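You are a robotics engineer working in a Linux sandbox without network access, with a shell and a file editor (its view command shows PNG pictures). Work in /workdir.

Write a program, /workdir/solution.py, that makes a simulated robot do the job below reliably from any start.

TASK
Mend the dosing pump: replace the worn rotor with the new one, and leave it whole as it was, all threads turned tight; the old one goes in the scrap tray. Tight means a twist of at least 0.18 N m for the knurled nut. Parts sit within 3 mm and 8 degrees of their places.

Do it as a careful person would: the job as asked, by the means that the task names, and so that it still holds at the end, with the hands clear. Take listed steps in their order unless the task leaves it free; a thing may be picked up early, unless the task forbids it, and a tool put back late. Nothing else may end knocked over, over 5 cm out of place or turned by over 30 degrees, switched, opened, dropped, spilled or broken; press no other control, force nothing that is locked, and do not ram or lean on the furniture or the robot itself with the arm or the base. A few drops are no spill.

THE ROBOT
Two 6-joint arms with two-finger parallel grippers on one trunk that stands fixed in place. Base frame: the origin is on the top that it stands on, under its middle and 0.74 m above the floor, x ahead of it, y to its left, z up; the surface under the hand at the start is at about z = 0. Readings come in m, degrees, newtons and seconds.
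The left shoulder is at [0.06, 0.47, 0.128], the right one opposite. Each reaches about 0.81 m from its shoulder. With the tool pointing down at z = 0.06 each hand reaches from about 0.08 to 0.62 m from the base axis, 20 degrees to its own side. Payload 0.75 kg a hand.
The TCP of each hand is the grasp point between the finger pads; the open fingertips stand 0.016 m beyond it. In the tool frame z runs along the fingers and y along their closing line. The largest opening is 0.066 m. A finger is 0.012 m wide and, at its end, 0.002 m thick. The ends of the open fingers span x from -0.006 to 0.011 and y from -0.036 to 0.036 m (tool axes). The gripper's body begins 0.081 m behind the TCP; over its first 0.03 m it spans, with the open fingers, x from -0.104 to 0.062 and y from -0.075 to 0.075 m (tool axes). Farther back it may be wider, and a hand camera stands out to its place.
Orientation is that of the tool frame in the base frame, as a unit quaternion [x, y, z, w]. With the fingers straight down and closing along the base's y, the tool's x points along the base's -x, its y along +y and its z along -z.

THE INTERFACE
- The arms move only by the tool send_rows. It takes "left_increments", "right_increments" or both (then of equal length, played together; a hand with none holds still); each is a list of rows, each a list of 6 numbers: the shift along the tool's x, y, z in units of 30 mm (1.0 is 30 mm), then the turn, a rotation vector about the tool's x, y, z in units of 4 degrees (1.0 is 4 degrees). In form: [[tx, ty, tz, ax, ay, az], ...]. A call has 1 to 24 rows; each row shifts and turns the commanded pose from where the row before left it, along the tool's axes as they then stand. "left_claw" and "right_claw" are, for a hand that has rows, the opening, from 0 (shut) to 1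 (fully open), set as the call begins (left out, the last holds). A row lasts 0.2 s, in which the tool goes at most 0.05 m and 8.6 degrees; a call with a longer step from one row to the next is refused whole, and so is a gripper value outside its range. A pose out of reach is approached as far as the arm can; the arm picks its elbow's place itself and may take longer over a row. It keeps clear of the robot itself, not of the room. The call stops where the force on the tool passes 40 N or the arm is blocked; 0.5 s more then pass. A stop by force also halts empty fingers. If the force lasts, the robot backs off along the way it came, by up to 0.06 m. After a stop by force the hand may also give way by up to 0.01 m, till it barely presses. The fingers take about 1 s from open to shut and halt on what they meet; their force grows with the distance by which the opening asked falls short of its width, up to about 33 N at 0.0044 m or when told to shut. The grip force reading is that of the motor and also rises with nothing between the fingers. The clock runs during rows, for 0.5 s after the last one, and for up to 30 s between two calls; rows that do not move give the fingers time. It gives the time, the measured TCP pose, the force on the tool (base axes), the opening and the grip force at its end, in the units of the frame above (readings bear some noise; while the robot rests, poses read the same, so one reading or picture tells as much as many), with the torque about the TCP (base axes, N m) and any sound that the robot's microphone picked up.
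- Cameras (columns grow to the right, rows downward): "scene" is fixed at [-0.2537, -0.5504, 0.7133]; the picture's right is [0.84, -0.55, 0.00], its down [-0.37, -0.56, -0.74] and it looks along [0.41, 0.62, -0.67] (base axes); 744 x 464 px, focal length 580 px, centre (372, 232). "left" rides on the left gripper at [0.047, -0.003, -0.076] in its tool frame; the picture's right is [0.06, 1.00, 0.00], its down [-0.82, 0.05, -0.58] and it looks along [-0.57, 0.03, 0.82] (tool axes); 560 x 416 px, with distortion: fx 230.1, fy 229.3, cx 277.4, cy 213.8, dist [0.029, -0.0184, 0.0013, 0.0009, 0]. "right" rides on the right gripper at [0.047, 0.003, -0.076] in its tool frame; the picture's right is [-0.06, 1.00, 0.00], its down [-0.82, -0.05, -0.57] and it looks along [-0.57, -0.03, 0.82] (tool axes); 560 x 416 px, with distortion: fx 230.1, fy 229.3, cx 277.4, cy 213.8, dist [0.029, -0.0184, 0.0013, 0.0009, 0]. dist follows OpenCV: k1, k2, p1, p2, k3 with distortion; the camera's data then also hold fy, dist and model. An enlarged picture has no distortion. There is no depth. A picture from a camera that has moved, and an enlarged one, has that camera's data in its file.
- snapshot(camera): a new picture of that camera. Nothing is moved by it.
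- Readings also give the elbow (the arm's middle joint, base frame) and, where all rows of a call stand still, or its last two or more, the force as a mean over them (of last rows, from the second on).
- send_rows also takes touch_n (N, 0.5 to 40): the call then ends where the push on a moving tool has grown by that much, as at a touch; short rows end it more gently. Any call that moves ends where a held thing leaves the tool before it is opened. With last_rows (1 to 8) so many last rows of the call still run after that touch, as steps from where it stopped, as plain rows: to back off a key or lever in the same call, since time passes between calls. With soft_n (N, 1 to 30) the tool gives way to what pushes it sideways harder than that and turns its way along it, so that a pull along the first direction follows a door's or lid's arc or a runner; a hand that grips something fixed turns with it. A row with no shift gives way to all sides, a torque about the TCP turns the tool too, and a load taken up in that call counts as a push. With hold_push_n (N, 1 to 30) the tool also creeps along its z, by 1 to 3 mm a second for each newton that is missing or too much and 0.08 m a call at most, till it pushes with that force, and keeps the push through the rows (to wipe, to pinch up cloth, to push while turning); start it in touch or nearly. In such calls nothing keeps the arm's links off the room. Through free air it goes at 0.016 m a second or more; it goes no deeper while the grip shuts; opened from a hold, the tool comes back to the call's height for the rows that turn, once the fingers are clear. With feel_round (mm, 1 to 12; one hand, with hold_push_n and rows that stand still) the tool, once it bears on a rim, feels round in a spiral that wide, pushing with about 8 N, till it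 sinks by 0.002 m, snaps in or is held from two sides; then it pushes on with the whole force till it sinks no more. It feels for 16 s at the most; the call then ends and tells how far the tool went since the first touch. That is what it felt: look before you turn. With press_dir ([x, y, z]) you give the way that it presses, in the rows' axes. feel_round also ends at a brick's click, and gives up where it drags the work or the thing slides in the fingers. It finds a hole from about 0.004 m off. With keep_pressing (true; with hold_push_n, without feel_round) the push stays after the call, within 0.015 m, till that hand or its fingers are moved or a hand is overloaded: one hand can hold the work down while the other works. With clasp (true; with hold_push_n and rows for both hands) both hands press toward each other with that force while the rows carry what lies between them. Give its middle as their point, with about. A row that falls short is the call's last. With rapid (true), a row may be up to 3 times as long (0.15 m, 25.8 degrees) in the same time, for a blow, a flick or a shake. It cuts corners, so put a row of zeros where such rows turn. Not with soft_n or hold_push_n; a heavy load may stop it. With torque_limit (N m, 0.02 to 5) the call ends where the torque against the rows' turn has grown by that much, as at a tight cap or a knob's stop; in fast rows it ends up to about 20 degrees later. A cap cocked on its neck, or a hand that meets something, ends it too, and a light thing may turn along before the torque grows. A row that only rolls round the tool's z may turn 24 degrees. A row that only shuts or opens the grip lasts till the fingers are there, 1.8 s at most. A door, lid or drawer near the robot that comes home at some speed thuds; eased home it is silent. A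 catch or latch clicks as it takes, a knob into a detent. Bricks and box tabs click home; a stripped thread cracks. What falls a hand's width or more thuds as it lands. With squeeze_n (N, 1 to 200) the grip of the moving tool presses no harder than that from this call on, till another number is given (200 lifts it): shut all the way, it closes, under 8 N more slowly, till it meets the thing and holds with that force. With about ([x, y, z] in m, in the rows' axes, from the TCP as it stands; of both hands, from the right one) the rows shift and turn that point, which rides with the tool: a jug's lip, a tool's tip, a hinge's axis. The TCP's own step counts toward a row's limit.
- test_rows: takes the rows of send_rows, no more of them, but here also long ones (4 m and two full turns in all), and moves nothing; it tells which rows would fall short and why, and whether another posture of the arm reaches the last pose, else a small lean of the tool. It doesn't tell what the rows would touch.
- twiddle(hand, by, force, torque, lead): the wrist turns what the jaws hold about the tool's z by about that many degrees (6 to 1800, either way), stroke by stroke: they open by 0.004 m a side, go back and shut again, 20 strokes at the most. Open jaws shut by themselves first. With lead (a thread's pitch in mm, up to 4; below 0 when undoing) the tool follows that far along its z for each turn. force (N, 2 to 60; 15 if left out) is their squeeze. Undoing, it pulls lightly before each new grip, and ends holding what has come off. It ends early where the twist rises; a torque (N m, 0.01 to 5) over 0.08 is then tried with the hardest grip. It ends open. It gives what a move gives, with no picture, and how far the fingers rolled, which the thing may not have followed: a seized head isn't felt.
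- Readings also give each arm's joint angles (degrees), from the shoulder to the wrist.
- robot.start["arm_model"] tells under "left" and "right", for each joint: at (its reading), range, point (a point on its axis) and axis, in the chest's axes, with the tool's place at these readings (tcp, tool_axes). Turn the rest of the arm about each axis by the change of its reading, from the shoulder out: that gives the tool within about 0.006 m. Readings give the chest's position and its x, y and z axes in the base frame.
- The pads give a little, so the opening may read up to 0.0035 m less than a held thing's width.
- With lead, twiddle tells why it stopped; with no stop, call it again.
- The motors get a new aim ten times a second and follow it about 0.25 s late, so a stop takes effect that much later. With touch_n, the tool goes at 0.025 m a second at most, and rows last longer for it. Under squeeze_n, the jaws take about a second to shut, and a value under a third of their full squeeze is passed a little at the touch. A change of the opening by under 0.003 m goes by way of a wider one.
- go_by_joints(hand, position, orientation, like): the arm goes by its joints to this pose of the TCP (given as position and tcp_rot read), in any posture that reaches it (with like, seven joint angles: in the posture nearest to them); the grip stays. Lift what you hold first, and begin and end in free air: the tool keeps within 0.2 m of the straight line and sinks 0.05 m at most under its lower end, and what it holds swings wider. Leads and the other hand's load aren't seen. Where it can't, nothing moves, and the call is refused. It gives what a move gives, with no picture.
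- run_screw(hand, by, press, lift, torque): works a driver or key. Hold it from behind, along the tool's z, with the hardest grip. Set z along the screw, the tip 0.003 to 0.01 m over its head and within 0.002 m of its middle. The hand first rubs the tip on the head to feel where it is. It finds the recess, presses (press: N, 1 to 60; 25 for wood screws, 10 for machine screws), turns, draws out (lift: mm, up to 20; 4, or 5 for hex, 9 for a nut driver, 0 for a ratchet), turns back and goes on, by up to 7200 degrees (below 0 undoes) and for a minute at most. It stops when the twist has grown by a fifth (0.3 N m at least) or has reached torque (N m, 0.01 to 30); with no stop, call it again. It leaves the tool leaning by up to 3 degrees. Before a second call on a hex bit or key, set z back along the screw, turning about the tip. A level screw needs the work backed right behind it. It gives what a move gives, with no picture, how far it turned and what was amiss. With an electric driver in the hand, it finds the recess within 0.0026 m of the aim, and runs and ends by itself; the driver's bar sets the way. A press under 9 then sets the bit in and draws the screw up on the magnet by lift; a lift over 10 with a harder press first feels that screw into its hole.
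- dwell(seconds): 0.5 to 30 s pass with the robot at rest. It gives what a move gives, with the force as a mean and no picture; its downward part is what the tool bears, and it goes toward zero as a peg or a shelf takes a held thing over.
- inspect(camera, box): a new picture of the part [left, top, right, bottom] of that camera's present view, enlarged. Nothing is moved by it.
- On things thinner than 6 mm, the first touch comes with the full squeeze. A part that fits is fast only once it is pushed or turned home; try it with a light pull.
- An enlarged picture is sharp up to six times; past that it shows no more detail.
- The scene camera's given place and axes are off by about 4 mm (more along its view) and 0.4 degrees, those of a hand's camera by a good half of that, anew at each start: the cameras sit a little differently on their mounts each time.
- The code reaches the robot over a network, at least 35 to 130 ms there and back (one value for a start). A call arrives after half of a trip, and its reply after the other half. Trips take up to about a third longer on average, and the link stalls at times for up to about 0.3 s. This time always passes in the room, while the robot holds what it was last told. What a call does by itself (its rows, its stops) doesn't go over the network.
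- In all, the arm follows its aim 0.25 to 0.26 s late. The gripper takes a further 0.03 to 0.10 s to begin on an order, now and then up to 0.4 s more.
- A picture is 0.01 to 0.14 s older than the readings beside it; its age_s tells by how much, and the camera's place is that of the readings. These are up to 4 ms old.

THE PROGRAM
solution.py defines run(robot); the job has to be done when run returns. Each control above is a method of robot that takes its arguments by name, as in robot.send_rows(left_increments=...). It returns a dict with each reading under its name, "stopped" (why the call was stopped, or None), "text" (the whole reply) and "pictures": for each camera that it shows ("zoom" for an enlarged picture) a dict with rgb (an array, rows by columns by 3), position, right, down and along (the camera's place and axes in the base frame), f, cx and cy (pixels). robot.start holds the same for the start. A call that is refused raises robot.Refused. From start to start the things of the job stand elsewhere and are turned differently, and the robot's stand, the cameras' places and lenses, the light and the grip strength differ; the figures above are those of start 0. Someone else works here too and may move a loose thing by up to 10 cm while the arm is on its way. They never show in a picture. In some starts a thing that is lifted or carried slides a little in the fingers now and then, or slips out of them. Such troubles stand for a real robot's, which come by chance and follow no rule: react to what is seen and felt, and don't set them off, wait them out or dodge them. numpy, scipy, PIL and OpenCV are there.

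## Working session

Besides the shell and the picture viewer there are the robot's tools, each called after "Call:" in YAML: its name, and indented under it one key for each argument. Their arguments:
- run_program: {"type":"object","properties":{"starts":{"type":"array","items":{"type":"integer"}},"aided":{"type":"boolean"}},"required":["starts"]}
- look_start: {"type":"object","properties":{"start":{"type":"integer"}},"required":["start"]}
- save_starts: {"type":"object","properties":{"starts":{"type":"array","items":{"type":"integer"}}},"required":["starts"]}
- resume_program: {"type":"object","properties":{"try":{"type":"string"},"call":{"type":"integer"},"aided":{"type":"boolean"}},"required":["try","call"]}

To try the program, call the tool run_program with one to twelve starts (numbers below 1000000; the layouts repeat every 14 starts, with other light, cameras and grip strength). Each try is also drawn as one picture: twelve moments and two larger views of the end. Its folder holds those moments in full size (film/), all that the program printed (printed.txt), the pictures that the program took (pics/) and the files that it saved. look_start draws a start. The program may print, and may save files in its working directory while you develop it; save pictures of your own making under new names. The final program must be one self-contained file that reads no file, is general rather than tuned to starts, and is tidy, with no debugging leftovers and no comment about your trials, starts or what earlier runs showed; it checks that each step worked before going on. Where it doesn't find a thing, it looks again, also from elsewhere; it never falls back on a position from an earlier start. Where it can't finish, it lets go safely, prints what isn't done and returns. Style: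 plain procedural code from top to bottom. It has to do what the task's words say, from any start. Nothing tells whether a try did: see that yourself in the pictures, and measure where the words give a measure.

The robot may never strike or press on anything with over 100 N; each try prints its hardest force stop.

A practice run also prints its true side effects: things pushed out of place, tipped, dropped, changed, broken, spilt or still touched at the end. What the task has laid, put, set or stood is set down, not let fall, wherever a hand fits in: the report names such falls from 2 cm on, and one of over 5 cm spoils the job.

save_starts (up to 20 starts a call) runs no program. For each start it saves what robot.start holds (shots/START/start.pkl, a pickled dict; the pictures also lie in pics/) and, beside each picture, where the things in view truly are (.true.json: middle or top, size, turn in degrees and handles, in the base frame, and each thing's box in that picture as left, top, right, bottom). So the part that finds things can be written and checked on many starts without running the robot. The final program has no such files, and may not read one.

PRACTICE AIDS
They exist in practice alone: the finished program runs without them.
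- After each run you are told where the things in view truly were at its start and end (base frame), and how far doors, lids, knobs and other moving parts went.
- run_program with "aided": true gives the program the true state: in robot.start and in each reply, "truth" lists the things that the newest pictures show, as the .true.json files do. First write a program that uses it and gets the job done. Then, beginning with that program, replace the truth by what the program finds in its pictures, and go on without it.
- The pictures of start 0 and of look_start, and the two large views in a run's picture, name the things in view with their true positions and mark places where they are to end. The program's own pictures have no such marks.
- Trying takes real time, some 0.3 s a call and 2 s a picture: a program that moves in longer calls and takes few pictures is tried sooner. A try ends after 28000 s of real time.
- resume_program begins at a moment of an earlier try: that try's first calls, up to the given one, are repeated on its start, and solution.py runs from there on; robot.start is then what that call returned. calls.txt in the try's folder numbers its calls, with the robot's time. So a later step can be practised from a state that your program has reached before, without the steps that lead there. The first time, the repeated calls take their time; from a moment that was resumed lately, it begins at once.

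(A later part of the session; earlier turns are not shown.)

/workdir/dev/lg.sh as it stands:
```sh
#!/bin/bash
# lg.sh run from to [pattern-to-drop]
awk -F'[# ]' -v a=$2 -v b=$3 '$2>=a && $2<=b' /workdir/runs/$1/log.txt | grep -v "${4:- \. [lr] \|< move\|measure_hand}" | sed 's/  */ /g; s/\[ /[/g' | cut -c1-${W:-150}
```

Call:
run_program:
  starts: [707,710,195,197,199,201,202,203,204,206,208,198]
  aided: true

```text
start 707: the program ran to its end; ended at 1158 s after 509 calls; force stops 1, the hardest at 40 N; side effects: none; picture: runs/038_start707/film.png
truly, at the start (base frame, m): dosing pump middle [0.15, 0.032, 0.05], turned -80.0 degrees; new rotor middle [0.178, 0.308, 0.02], turned -164.0 degrees; pump cover middle [0.15, 0.032, 0.094], turned -80.0 degrees; knurled nut middle [0.141, 0.077, 0.104], turned -80.0 degrees; knurled nut middle [0.158, -0.014, 0.104], turned -80.0 degrees; worn rotor middle [0.15, 0.032, 0.082], turned -80.0 degrees; scrap tray top [0.18, -0.251, 0.004], turned -97.0 degrees; dosing pump leaflet middle [0.404, -0.022, 0.133], turned -83.0 degrees; spares tray middle [0.148, 0.256, 0.007], turned -83.0 degrees; scrap tray middle [0.18, -0.251, 0.015], turned -97.0 degrees
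truly, at the end (base frame, m): dosing pump middle [0.149, 0.031, 0.05], turned -80.0 degrees; new rotor middle [0.15, 0.032, 0.082], turned 100.0 degrees; pump cover middle [0.149, 0.032, 0.094], turned -80.0 degrees; knurled nut middle [0.141, 0.076, 0.104], turned -117.0 degrees; knurled nut middle [0.158, -0.014, 0.104], turned -62.0 degrees; worn rotor middle [0.173, -0.249, 0.02], turned 174.0 degrees; scrap tray top [0.18, -0.251, 0.004], turned -97.0 degrees; scrap tray middle [0.18, -0.251, 0.015], turned -97.0 degrees; spares tray middle [0.148, 0.256, 0.007], turned -83.0 degrees
#0 0s STEP 0 survey  real 2
#16 8s STEP 1 set_aside nut real 278
#105 275s STEP 2 set_aside nut real 829
#196 511s STEP 3 set_aside cover real 1412
#220 567s STEP 4 scrap worn rotor real 1550
#250 628s STEP 5 mount new rotor real 1683
#268 656s STOP left ['stopped in row 3 (left hand): the force on the tool passed its limit at 40 N (the readings are from after the ']
#289 694s STEP 6 mount cover real 1836
#320 745s STEP 7 fasten nut real 1947
#414 938s STEP 8 fasten nut real 2358
#505 1144s STEP 9 finish  real 2815
#509 1158s END pics 140 real 2829

start 710: the program ran to its end; ended at 1144 s after 509 calls; force stops 0; side effects: none; picture: runs/038_start710/film.png
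truly, at the start (base frame, m): dosing pump middle [0.157, 0.036, 0.05], turned 79.0 degrees; new rotor middle [0.038, -0.274, 0.02], turned 145.0 degrees; pump cover middle [0.157, 0.036, 0.094], turned 79.0 degrees; knurled nut middle [0.148, -0.009, 0.104], turned 79.0 degrees; knurled nut middle [0.166, 0.081, 0.104], turned 79.0 degrees; worn rotor middle [0.157, 0.036, 0.082], turned 79.0 degrees; scrap tray top [0.064, 0.274, 0.004], turned 97.0 degrees; spares tray middle [0.103, -0.258, 0.007], turned 111.0 degrees; scrap tray middle [0.064, 0.274, 0.015], turned 97.0 degrees
truly, at the end (base frame, m): dosing pump middle [0.157, 0.035, 0.05], turned 79.0 degrees; new rotor middle [0.157, 0.035, 0.082], turned 79.0 degrees; pump cover middle [0.157, 0.035, 0.094], turned 79.0 degrees; knurled nut middle [0.148, -0.01, 0.104], turned 32.0 degrees; knurled nut middle [0.165, 0.081, 0.104], turned -22.0 degrees; worn rotor middle [0.061, 0.272, 0.02], turned 96.0 degrees; scrap tray top [0.064, 0.274, 0.004], turned 97.0 degrees; spares tray middle [0.103, -0.258, 0.007], turned 111.0 degrees; scrap tray middle [0.064, 0.274, 0.015], turned 97.0 degrees
#0 0s STEP 0 survey  real 3
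#14 8s STEP 1 set_aside nut real 283
#89 261s STEP 2 set_aside nut real 808
#178 481s STEP 3 set_aside cover real 1339
#206 542s STEP 4 scrap worn rotor real 1494
#238 599s STEP 5 mount new rotor real 1607
#274 663s STEP 6 mount cover real 1759
#302 711s STEP 7 fasten nut real 1884
#403 915s STEP 8 fasten nut real 2309
#504 1124s STEP 9 finish  real 2772
#509 1143s END pics 138 real 2784

start 195: the program ran to its end; ended at 1239 s after 558 calls; force stops 0; side effects: none; picture: runs/038_start195/film.png
truly, at the start (base frame, m): dosing pump middle [0.13, 0.016, 0.05], turned -86.0 degrees; new rotor middle [0.084, 0.215, 0.02], turned -177.0 degrees; pump cover middle [0.13, 0.016, 0.094], turned -86.0 degrees; knurled nut middle [0.126, 0.062, 0.104], turned -86.0 degrees; knurled nut middle [0.133, -0.03, 0.104], turned -86.0 degrees; worn rotor middle [0.13, 0.016, 0.082], turned -86.0 degrees; scrap tray top [0.163, -0.269, 0.004], turned -92.0 degrees; dosing pump leaflet middle [0.376, -0.095, 0.133], turned -91.0 degrees; scrap tray middle [0.163, -0.269, 0.015], turned -92.0 degrees; spares tray middle [0.148, 0.277, 0.007], turned -84.0 degrees
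truly, at the end (base frame, m): dosing pump middle [0.129, 0.016, 0.05], turned -86.0 degrees; new rotor middle [0.129, 0.016, 0.082], turned -86.0 degrees; pump cover middle [0.128, 0.016, 0.094], turned -86.0 degrees; knurled nut middle [0.126, 0.062, 0.104], turned -169.0 degrees; knurled nut middle [0.133, -0.03, 0.104], turned -135.0 degrees; worn rotor middle [0.157, -0.264, 0.02], turned -92.0 degrees; scrap tray top [0.163, -0.269, 0.004], turned -92.0 degrees; scrap tray middle [0.163, -0.269, 0.015], turned -92.0 degrees; spares tray middle [0.148, 0.277, 0.007], turned -84.0 degrees; dosing pump leaflet middle [0.376, -0.095, 0.133], turned -91.0 degrees
#0 0s STEP 0 survey  real 0
#24 83s STEP 1 set_aside nut real 418
#108 321s STEP 2 set_aside nut real 990
#194 533s STEP 3 set_aside cover real 1425
#222 592s STEP 4 scrap worn rotor real 1563
#256 655s STEP 5 mount new rotor real 1684
#293 720s STEP 6 mount cover real 1815
#331 780s STEP 7 fasten nut real 1944
#439 993s STEP 8 fasten nut real 2371
#553 1228s STEP 9 finish  real 2842
#558 1238s END pics 142 real 2852

start 197: the program ran to its end; ended at 1192 s after 547 calls; force stops 0; side effects: none; picture: runs/038_start197/film.png
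truly, at the start (base frame, m): dosing pump middle [0.16, 0.123, 0.05], turned -86.0 degrees; new rotor middle [0.063, 0.103, 0.016], turned -84.0 degrees; pump cover middle [0.16, 0.123, 0.094], turned -86.0 degrees; knurled nut middle [0.157, 0.169, 0.104], turned -86.0 degrees; knurled nut middle [0.164, 0.077, 0.104], turned -86.0 degrees; worn rotor middle [0.16, 0.123, 0.082], turned -86.0 degrees; scrap tray top [0.147, -0.176, 0.004], turned -104.0 degrees; spares tray middle [0.25, 0.378, 0.007], turned -67.0 degrees; scrap tray middle [0.147, -0.176, 0.015], turned -104.0 degrees
truly, at the end (base frame, m): dosing pump middle [0.158, 0.125, 0.05], turned -86.0 degrees; new rotor middle [0.158, 0.125, 0.082], turned 94.0 degrees; pump cover middle [0.159, 0.124, 0.094], turned -85.0 degrees; knurled nut middle [0.155, 0.171, 0.104], turned -95.0 degrees; knurled nut middle [0.162, 0.079, 0.104], turned 163.0 degrees; worn rotor middle [0.143, -0.171, 0.02], turned 166.0 degrees; scrap tray top [0.147, -0.176, 0.004], turned -104.0 degrees; spares tray middle [0.25, 0.378, 0.007], turned -67.0 degrees; scrap tray middle [0.147, -0.176, 0.015], turned -104.0 degrees
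#0 0s STEP 0 survey  real 4
#25 74s STEP 1 set_aside nut real 429
#108 276s STEP 2 set_aside nut real 833
#186 465s STEP 3 set_aside cover real 1266
#215 523s STEP 4 scrap worn rotor real 1399
#281 663s STEP 5 mount new rotor real 1722
#317 727s STEP 6 mount cover real 1842
#352 798s STEP 7 fasten nut real 2041
#446 981s STEP 8 fasten nut real 2431
#543 1180s STEP 9 finish  real 2822
#547 1192s END pics 150 real 2828

start 199: the program ran to its end; ended at 1161 s after 526 calls; force stops 0; side effects: none; picture: runs/038_start199/film.png
truly, at the start (base frame, m): dosing pump middle [0.162, 0.022, 0.05], turned 76.0 degrees; new rotor middle [0.141, -0.222, 0.02], turned 77.0 degrees; pump cover middle [0.162, 0.022, 0.094], turned 76.0 degrees; knurled nut middle [0.151, -0.023, 0.104], turned 76.0 degrees; knurled nut middle [0.174, 0.066, 0.104], turned 76.0 degrees; worn rotor middle [0.162, 0.022, 0.082], turned 76.0 degrees; spares tray middle [0.088, -0.266, 0.007], turned 104.0 degrees; scrap tray middle [0.081, 0.266, 0.015], turned 100.0 degrees
truly, at the end (base frame, m): dosing pump middle [0.16, 0.022, 0.05], turned 76.0 degrees; new rotor middle [0.161, 0.022, 0.082], turned 77.0 degrees; pump cover middle [0.161, 0.022, 0.094], turned 76.0 degrees; knurled nut middle [0.15, -0.023, 0.104], turned 34.0 degrees; knurled nut middle [0.171, 0.067, 0.104], turned 26.0 degrees; worn rotor middle [0.084, 0.267, 0.02], turned 100.0 degrees; scrap tray top [0.081, 0.266, 0.004], turned 100.0 degrees; spares tray middle [0.088, -0.266, 0.007], turned 104.0 degrees; scrap tray middle [0.081, 0.266, 0.015], turned 100.0 degrees
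#0 0s STEP 0 survey  real 1
#16 8s STEP 1 set_aside nut real 270
#99 270s STEP 2 set_aside nut real 816
#190 491s STEP 3 set_aside cover real 1344
#219 552s STEP 4 scrap worn rotor real 1502
#250 613s STEP 5 mount new rotor real 1614
#290 678s STEP 6 mount cover real 1751
#321 730s STEP 7 fasten nut real 1882
#421 940s STEP 8 fasten nut real 2332
#522 1147s STEP 9 finish  real 2791
#526 1160s END pics 140 real 2801

start 201: the program ran to its end; ended at 1141 s after 504 calls; force stops 0; side effects: none; picture: runs/038_start201/film.png
truly, at the start (base frame, m): dosing pump middle [0.153, 0.001, 0.05], turned -72.0 degrees; new rotor middle [0.147, 0.226, 0.02], turned -155.0 degrees; pump cover middle [0.153, 0.001, 0.094], turned -72.0 degrees; knurled nut middle [0.139, 0.045, 0.104], turned -72.0 degrees; knurled nut middle [0.168, -0.043, 0.104], turned -72.0 degrees; worn rotor middle [0.153, 0.001, 0.082], turned -72.0 degrees; scrap tray top [0.128, -0.257, 0.004], turned -79.0 degrees; dosing pump leaflet middle [0.39, -0.09, 0.133], turned -78.0 degrees; scrap tray middle [0.128, -0.257, 0.015], turned -79.0 degrees; spares tray middle [0.081, 0.257, 0.007], turned -93.0 degrees
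truly, at the end (base frame, m): dosing pump middle [0.154, 0.0, 0.05], turned -73.0 degrees; new rotor middle [0.154, 0.0, 0.082], turned 107.0 degrees; pump cover middle [0.154, 0.0, 0.094], turned -74.0 degrees; knurled nut middle [0.14, 0.044, 0.104], turned -110.0 degrees; knurled nut middle [0.167, -0.044, 0.104], turned -136.0 degrees; worn rotor middle [0.129, -0.259, 0.02], turned -79.0 degrees; scrap tray top [0.128, -0.257, 0.004], turned -79.0 degrees; scrap tray middle [0.128, -0.257, 0.015], turned -79.0 degrees; spares tray middle [0.081, 0.257, 0.007], turned -93.0 degrees
#0 0s STEP 0 survey  real 1
#26 73s STEP 1 set_aside nut real 418
#108 298s STEP 2 set_aside nut real 914
#182 489s STEP 3 set_aside cover real 1335
#212 553s STEP 4 scrap worn rotor real 1486
#241 608s STEP 5 mount new rotor real 1598
#278 669s STEP 6 mount cover real 1747
#311 729s STEP 7 fasten nut real 1863
#407 922s STEP 8 fasten nut real 2269
#500 1126s STEP 9 finish  real 2752
#504 1141s END pics 144 real 2771

start 202: the program ran to its end; ended at 1145 s after 518 calls; force stops 0; side effects: none; picture: runs/038_start202/film.png
truly, at the start (base frame, m): dosing pump middle [0.118, -0.117, 0.05], turned -92.0 degrees; new rotor middle [0.139, 0.131, 0.02], turned 121.0 degrees; pump cover middle [0.118, -0.117, 0.094], turned -92.0 degrees; knurled nut middle [0.12, -0.071, 0.104], turned -92.0 degrees; knurled nut middle [0.117, -0.163, 0.104], turned -92.0 degrees; worn rotor middle [0.118, -0.117, 0.082], turned -92.0 degrees; scrap tray top [0.243, -0.354, 0.004], turned -118.0 degrees; scrap tray middle [0.243, -0.354, 0.015], turned -118.0 degrees
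truly, at the end (base frame, m): dosing pump middle [0.117, -0.121, 0.05], turned -92.0 degrees; new rotor middle [0.118, -0.121, 0.082], turned 88.0 degrees; pump cover middle [0.118, -0.121, 0.094], turned -92.0 degrees; knurled nut middle [0.119, -0.075, 0.104], turned -147.0 degrees; knurled nut middle [0.116, -0.167, 0.104], turned -152.0 degrees; worn rotor middle [0.243, -0.353, 0.02], turned -118.0 degrees; scrap tray top [0.243, -0.354, 0.004], turned -118.0 degrees; scrap tray middle [0.243, -0.354, 0.015], turned -118.0 degrees
#0 0s STEP 0 survey  real 1
#18 4s STEP 1 set_aside nut real 341
#102 276s STEP 2 set_aside nut real 917
#192 469s STEP 3 set_aside cover real 1336
#216 521s STEP 4 scrap worn rotor real 1470
#245 572s STEP 5 mount new rotor real 1581
#311 703s STEP 6 mount cover real 1882
#342 756s STEP 7 fasten nut real 2009
#427 938s STEP 8 fasten nut real 2421
#512 1125s STEP 9 finish  real 2818
#518 1145s END pics 150 real 2834

start 203: the program ran to its end; ended at 1138 s after 513 calls; force stops 0; side effects: none; picture: runs/038_start203/film.png
truly, at the start (base frame, m): dosing pump middle [0.15, 0.032, 0.05], turned -80.0 degrees; new rotor middle [0.178, 0.308, 0.02], turned -164.0 degrees; pump cover middle [0.15, 0.032, 0.094], turned -80.0 degrees; knurled nut middle [0.141, 0.077, 0.104], turned -80.0 degrees; knurled nut middle [0.158, -0.014, 0.104], turned -80.0 degrees; worn rotor middle [0.15, 0.032, 0.082], turned -80.0 degrees; scrap tray top [0.18, -0.251, 0.004], turned -97.0 degrees; dosing pump leaflet middle [0.404, -0.022, 0.133], turned -83.0 degrees; scrap tray middle [0.18, -0.251, 0.015], turned -97.0 degrees; spares tray middle [0.148, 0.256, 0.007], turned -83.0 degrees
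truly, at the end (base frame, m): dosing pump middle [0.15, 0.031, 0.05], turned -80.0 degrees; new rotor middle [0.15, 0.031, 0.082], turned 99.0 degrees; pump cover middle [0.149, 0.031, 0.094], turned -79.0 degrees; knurled nut middle [0.142, 0.076, 0.104], turned -125.0 degrees; knurled nut middle [0.158, -0.014, 0.104], turned -29.0 degrees; worn rotor middle [0.181, -0.249, 0.02], turned -96.0 degrees; scrap tray top [0.18, -0.251, 0.004], turned -97.0 degrees; scrap tray middle [0.18, -0.251, 0.015], turned -97.0 degrees; spares tray middle [0.148, 0.256, 0.007], turned -83.0 degrees
#0 0s STEP 0 survey  real 1
#16 8s STEP 1 set_aside nut real 266
#102 269s STEP 2 set_aside nut real 832
#188 497s STEP 3 set_aside cover real 1406
#215 554s STEP 4 scrap worn rotor real 1552
#246 611s STEP 5 mount new rotor real 1670
#282 671s STEP 6 mount cover real 1808
#316 724s STEP 7 fasten nut real 1930
#414 916s STEP 8 fasten nut real 2330
#510 1125s STEP 9 finish  real 2809
#513 1138s END pics 140 real 2819

start 204: the program ran to its end; ended at 1144 s after 529 calls; force stops 0; side effects: none; picture: runs/038_start204/film.png
truly, at the start (base frame, m): dosing pump middle [0.163, -0.018, 0.05], turned -114.0 degrees; new rotor middle [0.174, 0.333, 0.02], turned 113.0 degrees; pump cover middle [0.163, -0.018, 0.094], turned -114.0 degrees; knurled nut middle [0.182, 0.024, 0.104], turned -114.0 degrees; knurled nut middle [0.144, -0.06, 0.104], turned -114.0 degrees; worn rotor middle [0.163, -0.018, 0.082], turned -114.0 degrees; scrap tray top [0.076, -0.226, 0.004], turned -82.0 degrees; dosing pump leaflet middle [0.411, 0.053, 0.133], turned -94.0 degrees; spares tray middle [0.144, 0.253, 0.007], turned -69.0 degrees; scrap tray middle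 [0.076, -0.226, 0.015], turned -82.0 degrees
truly, at the end (base frame, m): dosing pump middle [0.164, -0.018, 0.05], turned -114.0 degrees; new rotor middle [0.164, -0.018, 0.082], turned 65.0 degrees; pump cover middle [0.163, -0.017, 0.094], turned -114.0 degrees; knurled nut middle [0.183, 0.024, 0.104], turned -163.0 degrees; knurled nut middle [0.145, -0.06, 0.104], turned -170.0 degrees; worn rotor middle [0.075, -0.23, 0.02], turned -172.0 degrees; scrap tray top [0.076, -0.226, 0.004], turned -82.0 degrees; spares tray middle [0.144, 0.253, 0.007], turned -69.0 degrees; scrap tray middle [0.076, -0.226, 0.015], turned -82.0 degrees
#0 0s STEP 0 survey  real 2
#17 9s STEP 1 set_aside nut real 288
#102 267s STEP 2 set_aside nut real 805
#185 491s STEP 3 set_aside cover real 1332
#211 546s STEP 4 scrap worn rotor real 1447
#241 590s STEP 5 mount new rotor real 1537
#277 650s STEP 6 mount cover real 1682
#316 712s STEP 7 fasten nut real 1800
#418 910s STEP 8 fasten nut real 2237
#525 1130s STEP 9 finish  real 2733
#529 1144s END pics 141 real 2743

start 206: the program ran to its end; ended at 1317 s after 575 calls; force stops 0; side effects: none; picture: runs/038_start206/film.png
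truly, at the start (base frame, m): dosing pump middle [0.157, 0.036, 0.05], turned 79.0 degrees; new rotor middle [0.038, -0.274, 0.02], turned 145.0 degrees; pump cover middle [0.157, 0.036, 0.094], turned 79.0 degrees; knurled nut middle [0.148, -0.009, 0.104], turned 79.0 degrees; knurled nut middle [0.166, 0.081, 0.104], turned 79.0 degrees; worn rotor middle [0.157, 0.036, 0.082], turned 79.0 degrees; scrap tray top [0.064, 0.274, 0.004], turned 97.0 degrees; scrap tray middle [0.064, 0.274, 0.015], turned 97.0 degrees; spares tray middle [0.103, -0.258, 0.007], turned 111.0 degrees
truly, at the end (base frame, m): dosing pump middle [0.159, 0.034, 0.05], turned 77.0 degrees; new rotor middle [0.159, 0.035, 0.082], turned 77.0 degrees; pump cover middle [0.16, 0.035, 0.094], turned 78.0 degrees; knurled nut middle [0.149, -0.011, 0.104], turned -39.0 degrees; knurled nut middle [0.169, 0.079, 0.104], turned 139.0 degrees; worn rotor middle [0.064, 0.277, 0.02], turned 96.0 degrees; scrap tray top [0.064, 0.274, 0.004], turned 97.0 degrees; spares tray middle [0.103, -0.258, 0.007], turned 111.0 degrees; scrap tray middle [0.064, 0.274, 0.015], turned 97.0 degrees
#0 0s STEP 0 survey  real 3
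#17 8s STEP 1 set_aside nut real 309
#105 284s STEP 2 set_aside nut real 850
#193 510s STEP 3 set_aside cover real 1382
#219 570s STEP 4 scrap worn rotor real 1539
#249 629s STEP 5 mount new rotor real 1657
#283 690s STEP 6 mount cover real 1785
#314 746s STEP 7 fasten nut real 1910
#322 769s TROUBLE the nut is not where it was @ fasten mount bring take see_resting
#466 1095s STEP 8 fasten nut real 2742
#572 1306s STEP 9 finish  real 2983
#575 1317s END pics 157 real 2989

start 208: the program ran to its end; ended at 1238 s after 608 calls; force stops 0; side effects: none; picture: runs/038_start208/film.png
truly, at the start (base frame, m): dosing pump middle [0.12, 0.039, 0.05], turned 91.0 degrees; new rotor middle [0.122, -0.251, 0.02], turned 137.0 degrees; pump cover middle [0.12, 0.039, 0.094], turned 91.0 degrees; knurled nut middle [0.12, -0.007, 0.104], turned 91.0 degrees; knurled nut middle [0.119, 0.085, 0.104], turned 91.0 degrees; worn rotor middle [0.12, 0.039, 0.082], turned 91.0 degrees; scrap tray top [0.12, 0.231, 0.004], turned 90.0 degrees; scrap tray middle [0.12, 0.231, 0.015], turned 90.0 degrees; spares tray middle [0.129, -0.247, 0.007], turned 71.0 degrees
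truly, at the end (base frame, m): dosing pump middle [0.122, 0.037, 0.05], turned 92.0 degrees; new rotor middle [0.121, 0.037, 0.082], turned 92.0 degrees; pump cover middle [0.122, 0.035, 0.094], turned 91.0 degrees; knurled nut middle [0.123, -0.009, 0.104], turned 39.0 degrees; knurled nut middle [0.12, 0.083, 0.104], turned 46.0 degrees; worn rotor middle [0.123, 0.233, 0.02], turned -180.0 degrees; scrap tray top [0.12, 0.231, 0.004], turned 90.0 degrees; spares tray middle [0.129, -0.247, 0.007], turned 71.0 degrees; scrap tray middle [0.12, 0.231, 0.015], turned 90.0 degrees
#0 0s STEP 0 survey  real 0
#18 8s STEP 1 set_aside nut real 280
#105 275s STEP 2 set_aside nut real 825
#191 495s STEP 3 set_aside cover real 1381
#219 553s STEP 4 scrap worn rotor real 1506
#245 599s STEP 5 mount new rotor real 1609
#336 728s TROUBLE the new rotor does not go into its place @ mount insert
#370 766s STEP 6 mount cover real 1977
#409 830s STEP 7 fasten nut real 2139
#498 1015s STEP 8 fasten nut real 2544
#603 1222s STEP 9 finish  real 2916
#608 1238s END pics 161 real 2927

start 198: the program ran to its end; ended at 1182 s after 537 calls; force stops 0; side effects: none; picture: runs/038_start198/film.png
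truly, at the start (base frame, m): dosing pump middle [0.155, 0.002, 0.05], turned -87.0 degrees; new rotor middle [0.13, 0.276, 0.02], turned -150.0 degrees; pump cover middle [0.155, 0.002, 0.094], turned -87.0 degrees; knurled nut middle [0.153, 0.048, 0.104], turned -87.0 degrees; knurled nut middle [0.158, -0.044, 0.104], turned -87.0 degrees; worn rotor middle [0.155, 0.002, 0.082], turned -87.0 degrees; scrap tray top [0.163, -0.217, 0.004], turned -108.0 degrees; dosing pump leaflet middle [0.394, -0.037, 0.133], turned -91.0 degrees; scrap tray middle [0.163, -0.217, 0.015], turned -108.0 degrees; spares tray middle [0.109, 0.272, 0.007], turned -99.0 degrees
truly, at the end (base frame, m): dosing pump middle [0.154, 0.009, 0.05], turned -89.0 degrees; new rotor middle [0.155, 0.008, 0.082], turned -89.0 degrees; pump cover middle [0.154, 0.01, 0.094], turned -89.0 degrees; knurled nut middle [0.154, 0.055, 0.104], turned -141.0 degrees; knurled nut middle [0.155, -0.037, 0.104], turned -145.0 degrees; worn rotor middle [0.163, -0.218, 0.02], turned -108.0 degrees; scrap tray top [0.163, -0.217, 0.004], turned -108.0 degrees; scrap tray middle [0.163, -0.217, 0.015], turned -108.0 degrees; spares tray middle [0.109, 0.272, 0.007], turned -99.0 degrees
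#0 0s STEP 0 survey  real 3
#16 8s STEP 1 set_aside nut real 321
#96 263s STEP 2 set_aside nut real 841
#200 516s STEP 3 set_aside cover real 1450
#226 579s STEP 4 scrap worn rotor real 1594
#263 646s STEP 5 mount new rotor real 1707
#302 707s STEP 6 mount cover real 1826
#336 765s STEP 7 fasten nut real 1942
#436 959s STEP 8 fasten nut real 2358
#489 1069s TRUTH MOVED dosing pump [0.154, 0.001, 0.05] -88.0 -> [0.155, 0.006, 0.05] -90.0
#534 1170s STEP 9 finish  real 2813
#537 1182s END pics 140 real 2819
```

```bash
cd /workdir; cp dev/final_a.py solution.py; W=190 dev/lg.sh 038_start707 262 272 'measure_hand'; echo; W=170 dev/lg.sh 038_start208 258 290 '\. [lr] \|measure_hand\|see pump'
```

```text
#262 650s . l 1 pos [182.1 313.4 34.8] q [53.9 -14.7 0. 146.2 -2.4 50.6 67.9] F [-3.2 5.6 -1.1] Mz -0.04 o 29.9 
#262 650s < move [177.8 307.8 35.1 y17.0 t0.6] for [178.0 306.7 37.3 y16.9 t0.0]
#263 651s . l 1 pos [181.8 311.1 38.4] q [54.4 -15.5 0. 146.1 -2.3 50.9 68.3] F [0.8 0.8 -9.1] Mz -0.08 o 29.9 
#263 651s < move [177.4 305.5 38.8 y17.0 t0.1] for [178.0 306.7 37.3 y16.9 t0.0]
#264 652s . l 1 pos [181.7 312.1 35.4] q [54.2 -14.6 0. 146.1 -2.3 50.7 68. ] F [-0.7 -1.4 5.2] Mz -0.02 o 29.9 
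#264 652s < move [177.4 306.5 35.7 y16.9 t0.7] for [178.0 306.7 37.3 y16.9 t0.0]
#264 652s < settle miss [0.7 0.1 1.6 -0.6 0.3 0. ]
#265 652s see new rotor 0.61/1.00 [177.9 306.7 4.0 y17.3 t0.0] moved [-0.2 0.1 0.7] [0. -0. 0.4] off[-0.1 -1.3 -0.3] 1
#266 654s . l 1 pos [183.7 311.8 38.5] q [53.6 -15.7 0. 146.2 -2.2 50.6 67.7] F [4.9 -7.5 -0.4] Mz -0.01 o 29.9 
#266 654s < move [179.4 306.3 38.9 y17.2 t0.5] for [177.9 306.7 38.0 y17.3 t0.0]
#267 655s . l 1 pos [182.3 313.5 35.4] q [53.9 -14.9 0. 146.3 -2.5 50.6 68.8] F [1. -1. 2.7] Mz 0.05 o 29.9 
#267 655s < move [178.0 307.9 35.7 y17.8 t0.5] for [177.9 306.7 38.0 y17.3 t0.0]
#267 655s < settle miss [-0.5 1.1 2.3 -0.5 0.1 -0.5]
#268 656s . l 5 {'squeeze_n': 200, 'left_claw': 0.0} pos [182.4 313.1 35.9] q [53.9 -15.1 0. 146.3 -2.4 50.6 68.9] F [-1.7 1.6 1.2] Mz 0.10 o 11.0 ['stopped in row 3 (left hand): the force o
#268 656s STOP left ['stopped in row 3 (left hand): the force on the tool passed its limit at 40 N (the readings are from after the ']
#269 659s . l 9 pos [182.9 313.7 63.3] q [54.1 -19.6 0. 143.6 -2.6 57.7 69. ] F [0.2 -1. -8.9] Mz -0.03 o 10.9 
#269 659s < move [177.9 308.0 63.7 y17.8 t0.3] for [178.1 307.6 64.2 y17.9 t0.3] part [177.8 307.2 31.5 y17.2 t0.2]
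#270 660s . l 5 {'squeeze_n': 200, 'left_claw': 0.0} pos [182.8 313.7 63.8] q [54.1 -19.7 0. 143.5 -2.6 57.8 69.1] F [-1.6 3.2 0.4] Mz 0.03 o 10.9 
#271 660s see new rotor 0.60/0.69 [177.9 308.3 32.2 y17.4 t1.1] moved [0.5 1.1 0.2] [0.6 -0.7 0.2] off[-0.4 -0.8 -0.2] 0
#271 660s < check_grasp grasp [0.4 0.1 -2. -0.2 -0.7 0.4]
#271 660s < bring (left [151.7 31.2 66.0 y-79.6 t0.0])
#271 660s > insert left [-0.0 0.0 66.0 y-0.0 t0.0] 80
#271 660s > travel left [151.7 30.8 137.0 y-79.3 t0.8]
#272 666s . l 8 pos [183.1 314.2 149.6] q [54. -28. 0. 131.9 -2.4 77.5 68.6] F [-0.3 -0.9 -7. ] Mz -0.01 o 10.9 
#272 666s < move [176.7 308.6 150.1 y17.5 t0.3] for [177.8 308.1 150.0 y17.8 t0.3] part [176.8 308.7 118.1 y17.1 t0.9]

#258 623s < move [120.8 -247.7 39.6 y136.6 t0.1] for [121.5 -247.8 40.4 y136.6 t0.0]
#258 623s < settle miss [-0.6 0.5 0.8 0. 0.1 0.1]
#259 623s see new rotor 0.70/1.00 [121.4 -247.6 6.3 y136.6 t0.2] moved [0.2 -0. -0.1] [0.2 0. -0. ] off[-0.6 3.5 2. ] -0
#259 623s < settle miss [-0.4 0.5 0.7 0. 0.1 0. ]
#261 628s < move [119.8 -249.4 67.0 y136.3 t0.4] for [120.6 -247.2 68.0 y136.7 t0.4] part [120.7 -249.8 33.3 y136.2 t0.2]
#263 630s see new rotor 0.75/0.72 [120.7 -249.3 34.1 y136.3 t1.0] moved [0.2 -0.2 0.6] [-0.7 -0.5 0.1] off[-0.4 3.5 3.7] 0
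#263 630s < check_grasp grasp [0.9 -0. -0.9 0.4 -0.3 0. ]
#263 630s < bring (right [120.9 41.8 66.0 y90.7 t0.0])
#263 630s > insert right [0.0 0.0 66.0 y-0.0 t0.0] 80
#263 630s > travel right [120.8 42.7 138.1 y90.7 t0.5]
#264 635s < move [119.8 -250.2 151.1 y136.4 t1.1] for [119.7 -249.2 150.0 y136.3 t0.6] part [120.8 -250.0 118.0 y136.4 t1.6]
#265 638s < move [118.9 43.4 146.4 y91.1 t1.5] for [120.8 42.7 150.0 y90.7 t0.5] part [118.9 41.8 113.4 y91.1 t1.1]
#266 639s < move [120.4 45.6 132.2 y90.6 t0.9] for [120.8 42.7 138.1 y90.7 t0.5] part [120.4 44.4 99.1 y90.6 t0.5]
#268 643s < move [120.3 43.2 120.8 y90.6 t0.6] for [120.9 42.6 121.1 y90.7 t0.5] part [120.3 42.3 87.7 y90.6 t0.1]
#270 643s see new rotor 0.60/0.66 [119.9 41.4 86.2 y90.4 t1.3] moved [-0.8 0.5 -1.6] [0.6 -1. -0.2] off[1.1 2.1 1.9] 0 TRUE TILT 3
#270 643s < check_grasp grasp [2.3 0.1 0.7 -0.2 -1.4 0.2]
#271 648s < move [119.3 42.2 116.7 y91.0 t1.5] for [121.0 44.0 117.2 y90.9 t1.4] part [119.3 39.8 82.0 y90.8 t0.2]
#272 649s < move [119.4 44.2 116.9 y91.0 t1.6] for [121.0 44.0 117.2 y90.9 t1.4] part [119.4 41.7 82.2 y90.8 t0.2]
#273 650s < move [122.4 43.9 117.1 y90.7 t1.6] for [121.0 44.0 117.2 y90.9 t1.4] part [122.2 41.5 82.5 y90.5 t0.2]
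#274 651s < move [122.6 45.0 117.5 y91.0 t1.3] for [121.0 44.0 117.2 y90.9 t1.4] part [122.5 42.8 82.9 y90.8 t0.1]
#274 651s < settle miss [-1. -1.6 -0.4 0.1 -0.1 -0.1]
#275 653s < move [121.1 44.8 115.0 y91.2 t0.8] for [121.0 44.0 111.2 y90.9 t1.4] part [121.0 42.9 80.3 y91.0 t0.6]
#276 653s < move [120.0 43.6 114.9 y90.7 t1.2] for [121.0 44.0 114.5 y90.9 t1.4] part [120.0 41.4 80.2 y90.5 t0.3]
#277 654s < move [120.3 43.8 114.4 y90.7 t1.4] for [121.0 44.0 114.4 y90.9 t1.4] part [120.2 41.5 79.7 y90.5 t0.1]
#278 655s < move [120.8 44.3 114.0 y90.7 t1.7] for [121.0 44.0 113.9 y90.9 t1.4] part [120.7 41.8 79.3 y90.5 t0.3]
#279 656s < move [121.5 44.7 112.3 y90.8 t1.4] for [121.0 44.0 113.5 y90.9 t1.4] part [121.1 42.4 77.6 y90.6 t0.4]
#280 658s < move [121.1 44.3 103.8 y90.8 t1.0] for [121.0 44.0 100.2 y90.9 t1.4] part [120.9 42.2 69.1 y90.6 t0.4]
#281 660s < move [121.0 44.2 103.6 y90.9 t0.8] for [121.0 44.0 100.2 y90.9 t1.4] part [120.9 42.2 68.9 y90.7 t0.6]
#282 661s < move [120.7 44.3 103.6 y91.0 t1.1] for [121.0 44.0 100.2 y90.9 t1.4] part [120.8 42.2 68.9 y90.8 t0.5]
#283 661s see new rotor 0.65/0.42 [120.8 42.7 69.1 y91.0 t1.9] moved [0.5 0. 0.2] [-0. -1.5 0.2] off[0.7 2.2 1.8] -0 TRUE TILT 3
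#283 661s < check_grasp grasp [2.7 0.1 0.5 -0.2 -2.8 0. ]
#284 663s < move [121.2 45.3 113.9 y90.9 t3.3] for [121.0 44.4 122.4 y90.7 t2.8] part [121.2 42.2 79.5 y90.9 t0.5]
#286 663s see new rotor 0.60/0.54 [121.3 42.5 78.9 y90.6 t0.7] moved [0.2 -0.2 -0.4] [-0.3 0.1 -0.3] off[1.2 2.6 1.5] -0 TRUE TILT 6
#286 663s < check_grasp grasp [2.4 0.1 1. 0.1 -2.7 0.3]
#287 668s < move [121.4 44.9 112.7 y91.0 t3.3] for [121.0 44.2 117.3 y91.0 t2.7] part [121.3 42.1 77.9 y90.7 t0.5]
#288 669s < move [121.2 44.8 113.8 y91.2 t2.9] for [121.0 44.2 117.3 y91.0 t2.7] part [121.1 42.3 79.0 y90.9 t0.1]
#289 670s < move [121.1 42.2 117.7 y91.1 t3.1] for [121.0 44.2 117.3 y91.0 t2.7] part [121.0 39.5 82.9 y90.8 t0.4]
#290 671s < move [121.1 43.8 117.5 y90.8 t2.7] for [121.0 44.2 117.3 y91.0 t2.7] part [121.1 41.4 82.6 y90.4 t0.1]
#290 671s < settle miss [0.3 -0.1 -0.1 0.1 -0. 0.2]
```

```bash
cd /workdir; W=200 dev/lg.sh 038_start208 263 372 '\. [lr] \|< move\|settle\|check_grasp\|travel' | sed 's/measure_hand True//; s/see new rotor/rot/' | cut -c1-165
```

```text
#263 630s rot 0.75/0.72 [120.7 -249.3 34.1 y136.3 t1.0] moved [0.2 -0.2 0.6] [-0.7 -0.5 0.1] off[-0.4 3.5 3.7] 0
#263 630s < bring (right [120.9 41.8 66.0 y90.7 t0.0])
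#263 630s > insert right [0.0 0.0 66.0 y-0.0 t0.0] 80
#267 639s see pump 0.76/0.66 [121.6 40.8 -0.1 y90.7 t0.1] moved [-1. -0.7 -0.1] [-0.1 0.1 -0. ] off[1.5 1.9 -0.1] -0
#267 639s <  err [0.7 1.1 -0.4 -2.8 0.3 1.3] [0.1 3.6 2.7] pump [120.9 41.6 0.0 y90.7 t0.0] off[0.9 2.6 -0. ] -0
#269 643s see pump 0.78/0.67 [121.3 41.6 -0.1 y90.7 t0.3] moved [-0. -0.3 -0.1] [-0.3 0.1 0. ] off[1.1 2.7 -0.1] -0
#269 643s <  err [0.6 1.1 -0.4 -2.8 0.3 1.3] [0. 3.4 2.8] pump [120.9 41.7 0.0 y90.7 t0.0] off[0.9 2.7 -0. ] -0
#270 643s rot 0.60/0.66 [119.9 41.4 86.2 y90.4 t1.3] moved [-0.8 0.5 -1.6] [0.6 -1. -0.2] off[1.1 2.1 1.9] 0 TRUE TILT 3
#283 661s rot 0.65/0.42 [120.8 42.7 69.1 y91.0 t1.9] moved [0.5 0. 0.2] [-0. -1.5 0.2] off[0.7 2.2 1.8] -0 TRUE TILT 3
#285 663s see pump 0.78/0.67 [121.1 41.7 0.2 y90.6 t0.1] moved [-0. -0.2 0.2] [-0.1 0. -0. ] off[1. 2.7 0.2] -0
#285 663s <  err [0.6 1.1 -0.5 -2.8 0.3 1.3] [-0.1 3.3 2.9] pump [120.9 41.7 0.0 y90.7 t0.0] off[0.9 2.7 -0. ] -0
#286 663s rot 0.60/0.54 [121.3 42.5 78.9 y90.6 t0.7] moved [0.2 -0.2 -0.4] [-0.3 0.1 -0.3] off[1.2 2.6 1.5] -0 TRUE TILT 6
#296 678s rot 0.69/0.40 [119.9 42.2 68.8 y90.9 t0.6] moved [-0.1 0.1 0.4] [0.2 -0.2 0.3] off[1. 2. 1.5] -0 TRUE TILT 5
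#298 680s see pump 0.76/0.66 [121.0 41.3 -0.0 y90.6 t0.0] moved [-0.4 -0.1 -0. ] [-0. 0. -0.] off[1. 2.3 -0. ] -0
#298 680s <  err [0.6 1.1 -0.5 -2.8 0.3 1.2] [-0.1 3.4 2.8] pump [120.9 41.6 0.0 y90.6 t0.0] off[0.9 2.6 -0. ] -0
#299 680s rot 0.66/0.53 [120.3 42.0 75.9 y90.4 t0.7] moved [0.1 -0.1 -0.1] [-0.1 -0. -0.2] off[1.3 2.2 1.6] -1 TRUE TILT 6
#313 698s rot 0.69/0.39 [119.6 41.0 68.9 y90.9 t0.4] moved [-0. 0.1 0.1] [0.2 -0. 0.2] off[0.7 2. 1.5] -0 TRUE TILT 5
#315 700s see pump 0.77/0.69 [120.8 40.2 -0.3 y90.7 t0.1] moved [-1.4 0.1 -0.3] [-0. 0.1 0.1] off[1.8 2.3 -0.3] -0
#315 700s <  err [0.6 1.1 -0.5 -2.8 0.2 1.3] [-0.1 3.9 3. ] pump [120.9 41.2 0.0 y90.7 t0.0] off[1.9 3.2 -0. ] -0
#316 700s rot 0.61/0.65 [120.5 42.5 82.6 y90.7 t0.8] moved [-0.3 -0.2 -0.1] [-0.3 0.8 -0.1] off[1.6 2.7 1.2] -0 TRUE TILT 5
#324 712s rot 0.67/0.38 [120.6 42.0 69.0 y90.9 t1.0] moved [0.3 0.2 0.1] [0.3 -0.8 0.1] off[0.7 3.7 1.6] -0 TRUE TILT 4
#326 714s see pump 0.77/0.67 [120.9 41.1 -0.3 y90.6 t0.1] moved [-0.1 -0. -0.3] [-0.1 -0. -0.1] off[1.8 3.1 -0.3] -0
#326 714s <  err [0.6 1.1 -0.5 -2.8 0.2 1.2] [-0.1 4.1 3.1] pump [120.8 41.2 0.0 y90.7 t0.0] off[1.8 3.2 -0. ] -0
#327 714s rot 0.64/0.52 [120.2 41.8 76.6 y90.5 t0.5] moved [0.3 -0.1 -0.5] [-0.1 -0. -0.1] off[1.2 3.9 0.3] -0 TRUE TILT 5
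#336 728s rot 0.75/0.37 [120.9 40.1 69.1 y90.9 t0.1] moved [-0.2 0.1 0.4] [0.1 -0. 0.2] off[0.9 3.1 1.8] -0 TRUE TILT 4
#336 728s TROUBLE the new rotor does not go into its place @ mount insert
#337 728s TRUTH [('dosing pump', [0.119, 0.036, 0.05], 91.0, 0), ('new rotor', [0.12, 0.037, 0.083], 91.0, 4), ('pump cover', [-0.007, 0.191, 0.01], 91.0, 0), ('knur
#337 728s > get_clear
#338 732s > mount new rotor 80
#338 732s > bring new rotor ([120.8 41.2 66.0 y90.7 t0.0])
#338 732s > take new rotor None
#338 732s < bring (right [120.8 41.2 66.0 y90.7 t0.0])
#338 732s > insert right [0.0 0.0 66.0 y-0.0 t0.0] 80
#341 733s see pump 0.78/0.68 [121.0 39.1 -0.1 y90.7 t0.3] moved [-2.1 -0.1 -0.1] [-0. 0.3 0. ] off[1.9 3.4 -0.1] -0
#341 733s <  err [0.6 1.1 -0.4 -2.8 0. 1.3] [0.2 4.6 3.9] pump [120.8 40.8 0.0 y90.7 t0.0] off[1.8 4.8 -0. ] -0
#343 738s see pump 0.78/0.67 [121.0 40.5 0.4 y90.8 t0.2] moved [-0.3 -0.2 0.4] [-0.2 -0. 0.1] off[1.9 4.4 0.4] -0
#343 738s <  err [0.6 1.2 -0.4 -2.7 0. 1.2] [0.1 4.8 3.6] pump [120.8 40.6 0.0 y90.7 t0.0] off[1.8 4.6 -0. ] -0
#344 738s rot 0.59/0.64 [122.0 41.5 87.2 y89.6 t2.5] moved [0. -0.7 -1.4] [-1.5 2. -1. ] off[1.5 6. 0.9] -0 TRUE TILT 5
#357 753s see pump 0.80/0.66 [120.9 40.6 -0.2 y90.7 t0.1] moved [-0. -0.1 -0.2] [-0.1 -0. 0. ] off[1.8 4.6 -0.2] -0
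#357 753s <  err [0.6 1.2 -0.5 -2.7 0. 1.3] [0.2 4.8 3.8] pump [120.8 40.6 0.0 y90.7 t0.0] off[1.8 4.6 -0. ] -0
#358 753s rot 0.62/0.58 [123.9 37.2 82.2 y91.0 t2.2] moved [-0.2 0.6 -0.2] [1.6 0.9 0.6] off[1.2 4.7 -1.1] -0 TRUE TILT 3
#366 762s rot 0.80/0.10 [120.5 41.5 67.1 y91.2 t0.7] moved [-0.1 -0.3 0.3] [-0.7 -0.1 0.4] off[1.3 5.4 0.7] 0
#368 766s > check_seated right new rotor
#369 766s see pump 0.80/0.70 [120.9 40.9 0.5 y90.7 t0.1] moved [0.3 -0.2 0.5] [0. -0.1 -0.1] off[1.9 4.8 0.5] -0
#369 766s <  err [0.6 1.2 -0.4 -2.7 0. 1.3] [0.2 5. 3.5] pump [120.9 40.6 0.0 y90.7 t0.0] off[1.9 4.6 -0. ] -0
#370 766s rot 0.62/0.23 [120.5 40.6 66.3 y89.9 t0.5] moved [0. 0.4 0.3] [-0.5 0.1 -0.8] off[1.4 4.6 -0. ] -1
#370 766s STEP 6 mount cover real 1977
#370 766s > mount cover 100
#370 766s > bring cover ([120.9 40.6 84.0 y90.7 t0.0])
#370 766s > take cover None
#370 766s > calibrate left
```

```bash
cd /workdir; W=190 dev/lg.sh 038_start198 478 492 'see pump'
```

```text
#478 1041s . l 1 pos [160.9 53.2 146.4] q [77.4 16. 0. 84.4 -2.1 81.4 139.5] F [2.6 -15.2 0.2] Mz -0.01 o 40.5 
#478 1041s < move [153.8 48.4 144.2 y59.4 t0.2] for [154.0 47.5 144.0 y59.4 t0.0]
#478 1041s < settle miss [-0.6 0.6 -0.2 0.1 0.1 -0. ]
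#479 1042s . l 5 pos [159.6 52.5 121.8] q [77.4 17.3 0. 87.3 -1.9 77.5 139.5] F [-0.1 -0.5 5.1] Mz -0.03 o 40.5 
#479 1042s < move [152.7 47.3 119.6 y59.4 t0.3] for [154.0 47.5 122.0 y59.4 t0.0]
#479 1042s < go_to_nut (left -140 140)
#480 1042s < measure_hand True err [-0.9 -0.8 -0.1 2. -1.1 -3.8] [-8.3 -1. -9. ] pump [155.8 1.3 0.0 y-88.1 t0.0] off[1.8 0.3 0. ] 1
#481 1048s . l 1 pos [160.7 53.1 123.4] q [77.3 17.4 0. 86.8 -1.9 78.3 139.3] F [-0.2 -2.8 -6. ] Mz 0.00 o 40.5 
#481 1048s < move [153.6 48.0 121.1 y59.0 t0.4] for [154.3 47.2 122.0 y59.3 t0.0]
#482 1049s . l 1 pos [161.2 52. 125.4] q [77.3 17.2 0. 86.7 -2. 78.1 139.5] F [0.9 -5.6 -3.8] Mz -0.04 o 40.5 
#482 1049s < move [154.1 46.9 123.1 y59.3 t0.1] for [154.3 47.2 122.0 y59.3 t0.0]
#482 1049s < settle miss [0.4 0. -1.1 0.1 -0. 0. ]
#483 1053s . l 18 {'squeeze_n': 14, 'left_claw': 0.0} pos [162.3 52.5 124.3] q [77.2 17.2 0. 86.9 -2.1 77.8 -139.4] F [-0.1 2.5 -0.6] Mz 0.00 o 24.7 
#483 1053s < stroke 279 deg z 93.23 twist 0.00 wrist 139
#484 1057s . l 16 {'squeeze_n': 200, 'left_claw': 0.55} pos [162.7 53.2 124.5] q [77.2 17.2 0. 86.9 -2.3 77.9 139.3] F [1. -3. -0.8] Mz -0.04 o 35.8 
#485 1057s < measure_hand True err [-0.9 -0.8 -0.2 1.9 -1.1 -3.8] [-8.4 -1.1 -9.2] pump [155.9 1.6 0.0 y-88.1 t0.0] off[1.9 0.6 0. ] -0
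#486 1061s . l 1 pos [161.7 53.8 122.7] q [77.2 17.2 0. 87.3 -2. 77.7 139.5] F [2.3 -7.6 2.1] Mz 0.00 o 35.8 
#486 1061s < move [154.6 48.3 120.5 y59.5 t0.2] for [154.4 47.6 121.2 y59.1 t0.0]
#486 1061s < settle miss [-0.7 0.2 0.7 0. -0.2 -0.3]
#487 1065s . l 18 {'squeeze_n': 14, 'left_claw': 0.0} pos [161. 57.7 120.2] q [77.2 17.2 0. 87.8 -2.1 78.1 -139.6] F [0.2 -1.2 -0.4] Mz 0.04 o 23.5 
#487 1065s < stroke 279 deg z 92.45 twist 0.04 wrist 140
#488 1069s . l 16 {'squeeze_n': 200, 'left_claw': 0.55} pos [160.8 57.3 120.2] q [77.1 17.2 0. 87.8 -1.8 78. 139.1] F [1. -6.9 1.1] Mz 0.00 o 36.4 
#489 1069s TRUTH MOVED dosing pump [0.154, 0.001, 0.05] -88.0 -> [0.155, 0.006, 0.05] -90.0
#489 1069s < measure_hand True err [-0.9 -0.8 -0.3 2. -1.1 -3.7] [-8.6 -2.3 -9.6] pump [156.2 4.1 0.0 y-89.3 t0.0] off[1.2 -1.9 0. ] 1
#490 1074s . l 1 pos [162.9 57.3 122.4] q [77. 16.7 0. 88. -2. 77.6 139.3] F [3.5 -15.3 0.7] Mz 0.03 o 36.4 
#490 1074s < move [155.2 49.7 120.2 y59.6 t0.1] for [155.6 50.1 120.5 y59.2 t0.0]
#490 1074s < settle miss [0.5 0.1 0.3 -0. -0.1 -0.4]
#491 1078s . l 18 {'squeeze_n': 14, 'left_claw': 0.0} pos [163.9 58.2 121.3] q [76.7 16.6 0. 88.4 -2. 77.3 -139.4] F [0.2 -0.1 0.4] Mz 0.05 o 24.6 
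#491 1078s < stroke 279 deg z 91.68 twist 0.05 wrist 139
#492 1082s . l 16 {'squeeze_n': 200, 'left_claw': 0.55} pos [164.4 59.4 120.1] q [76.7 16.6 0. 88.7 -2. 77.1 139.5] F [1.2 -6.6 0.3] Mz 0.04 o 35.7 
```

```bash
cd /workdir; md5sum solution.py dev/final_a.py; wc -l solution.py; ls runs | tail -5; grep -n "open(\|import \|print(" solution.py | head -50
```

```text
f905148d65306cbc519bab70b8f7b4b0  solution.py
f905148d65306cbc519bab70b8f7b4b0  dev/final_a.py
1579 solution.py
038_start204
038_start206
038_start208
038_start707
038_start710
7:from types import SimpleNamespace as Record
9:import cv2
10:import numpy as np
11:from numpy.linalg import inv, norm
12:from scipy.spatial import ConvexHull
13:from scipy.spatial.transform import Rotation
1578:            print(f'Stopped because {trouble}. Not done:', '; '.join(entry[0] for entry in steps[done:]))
```

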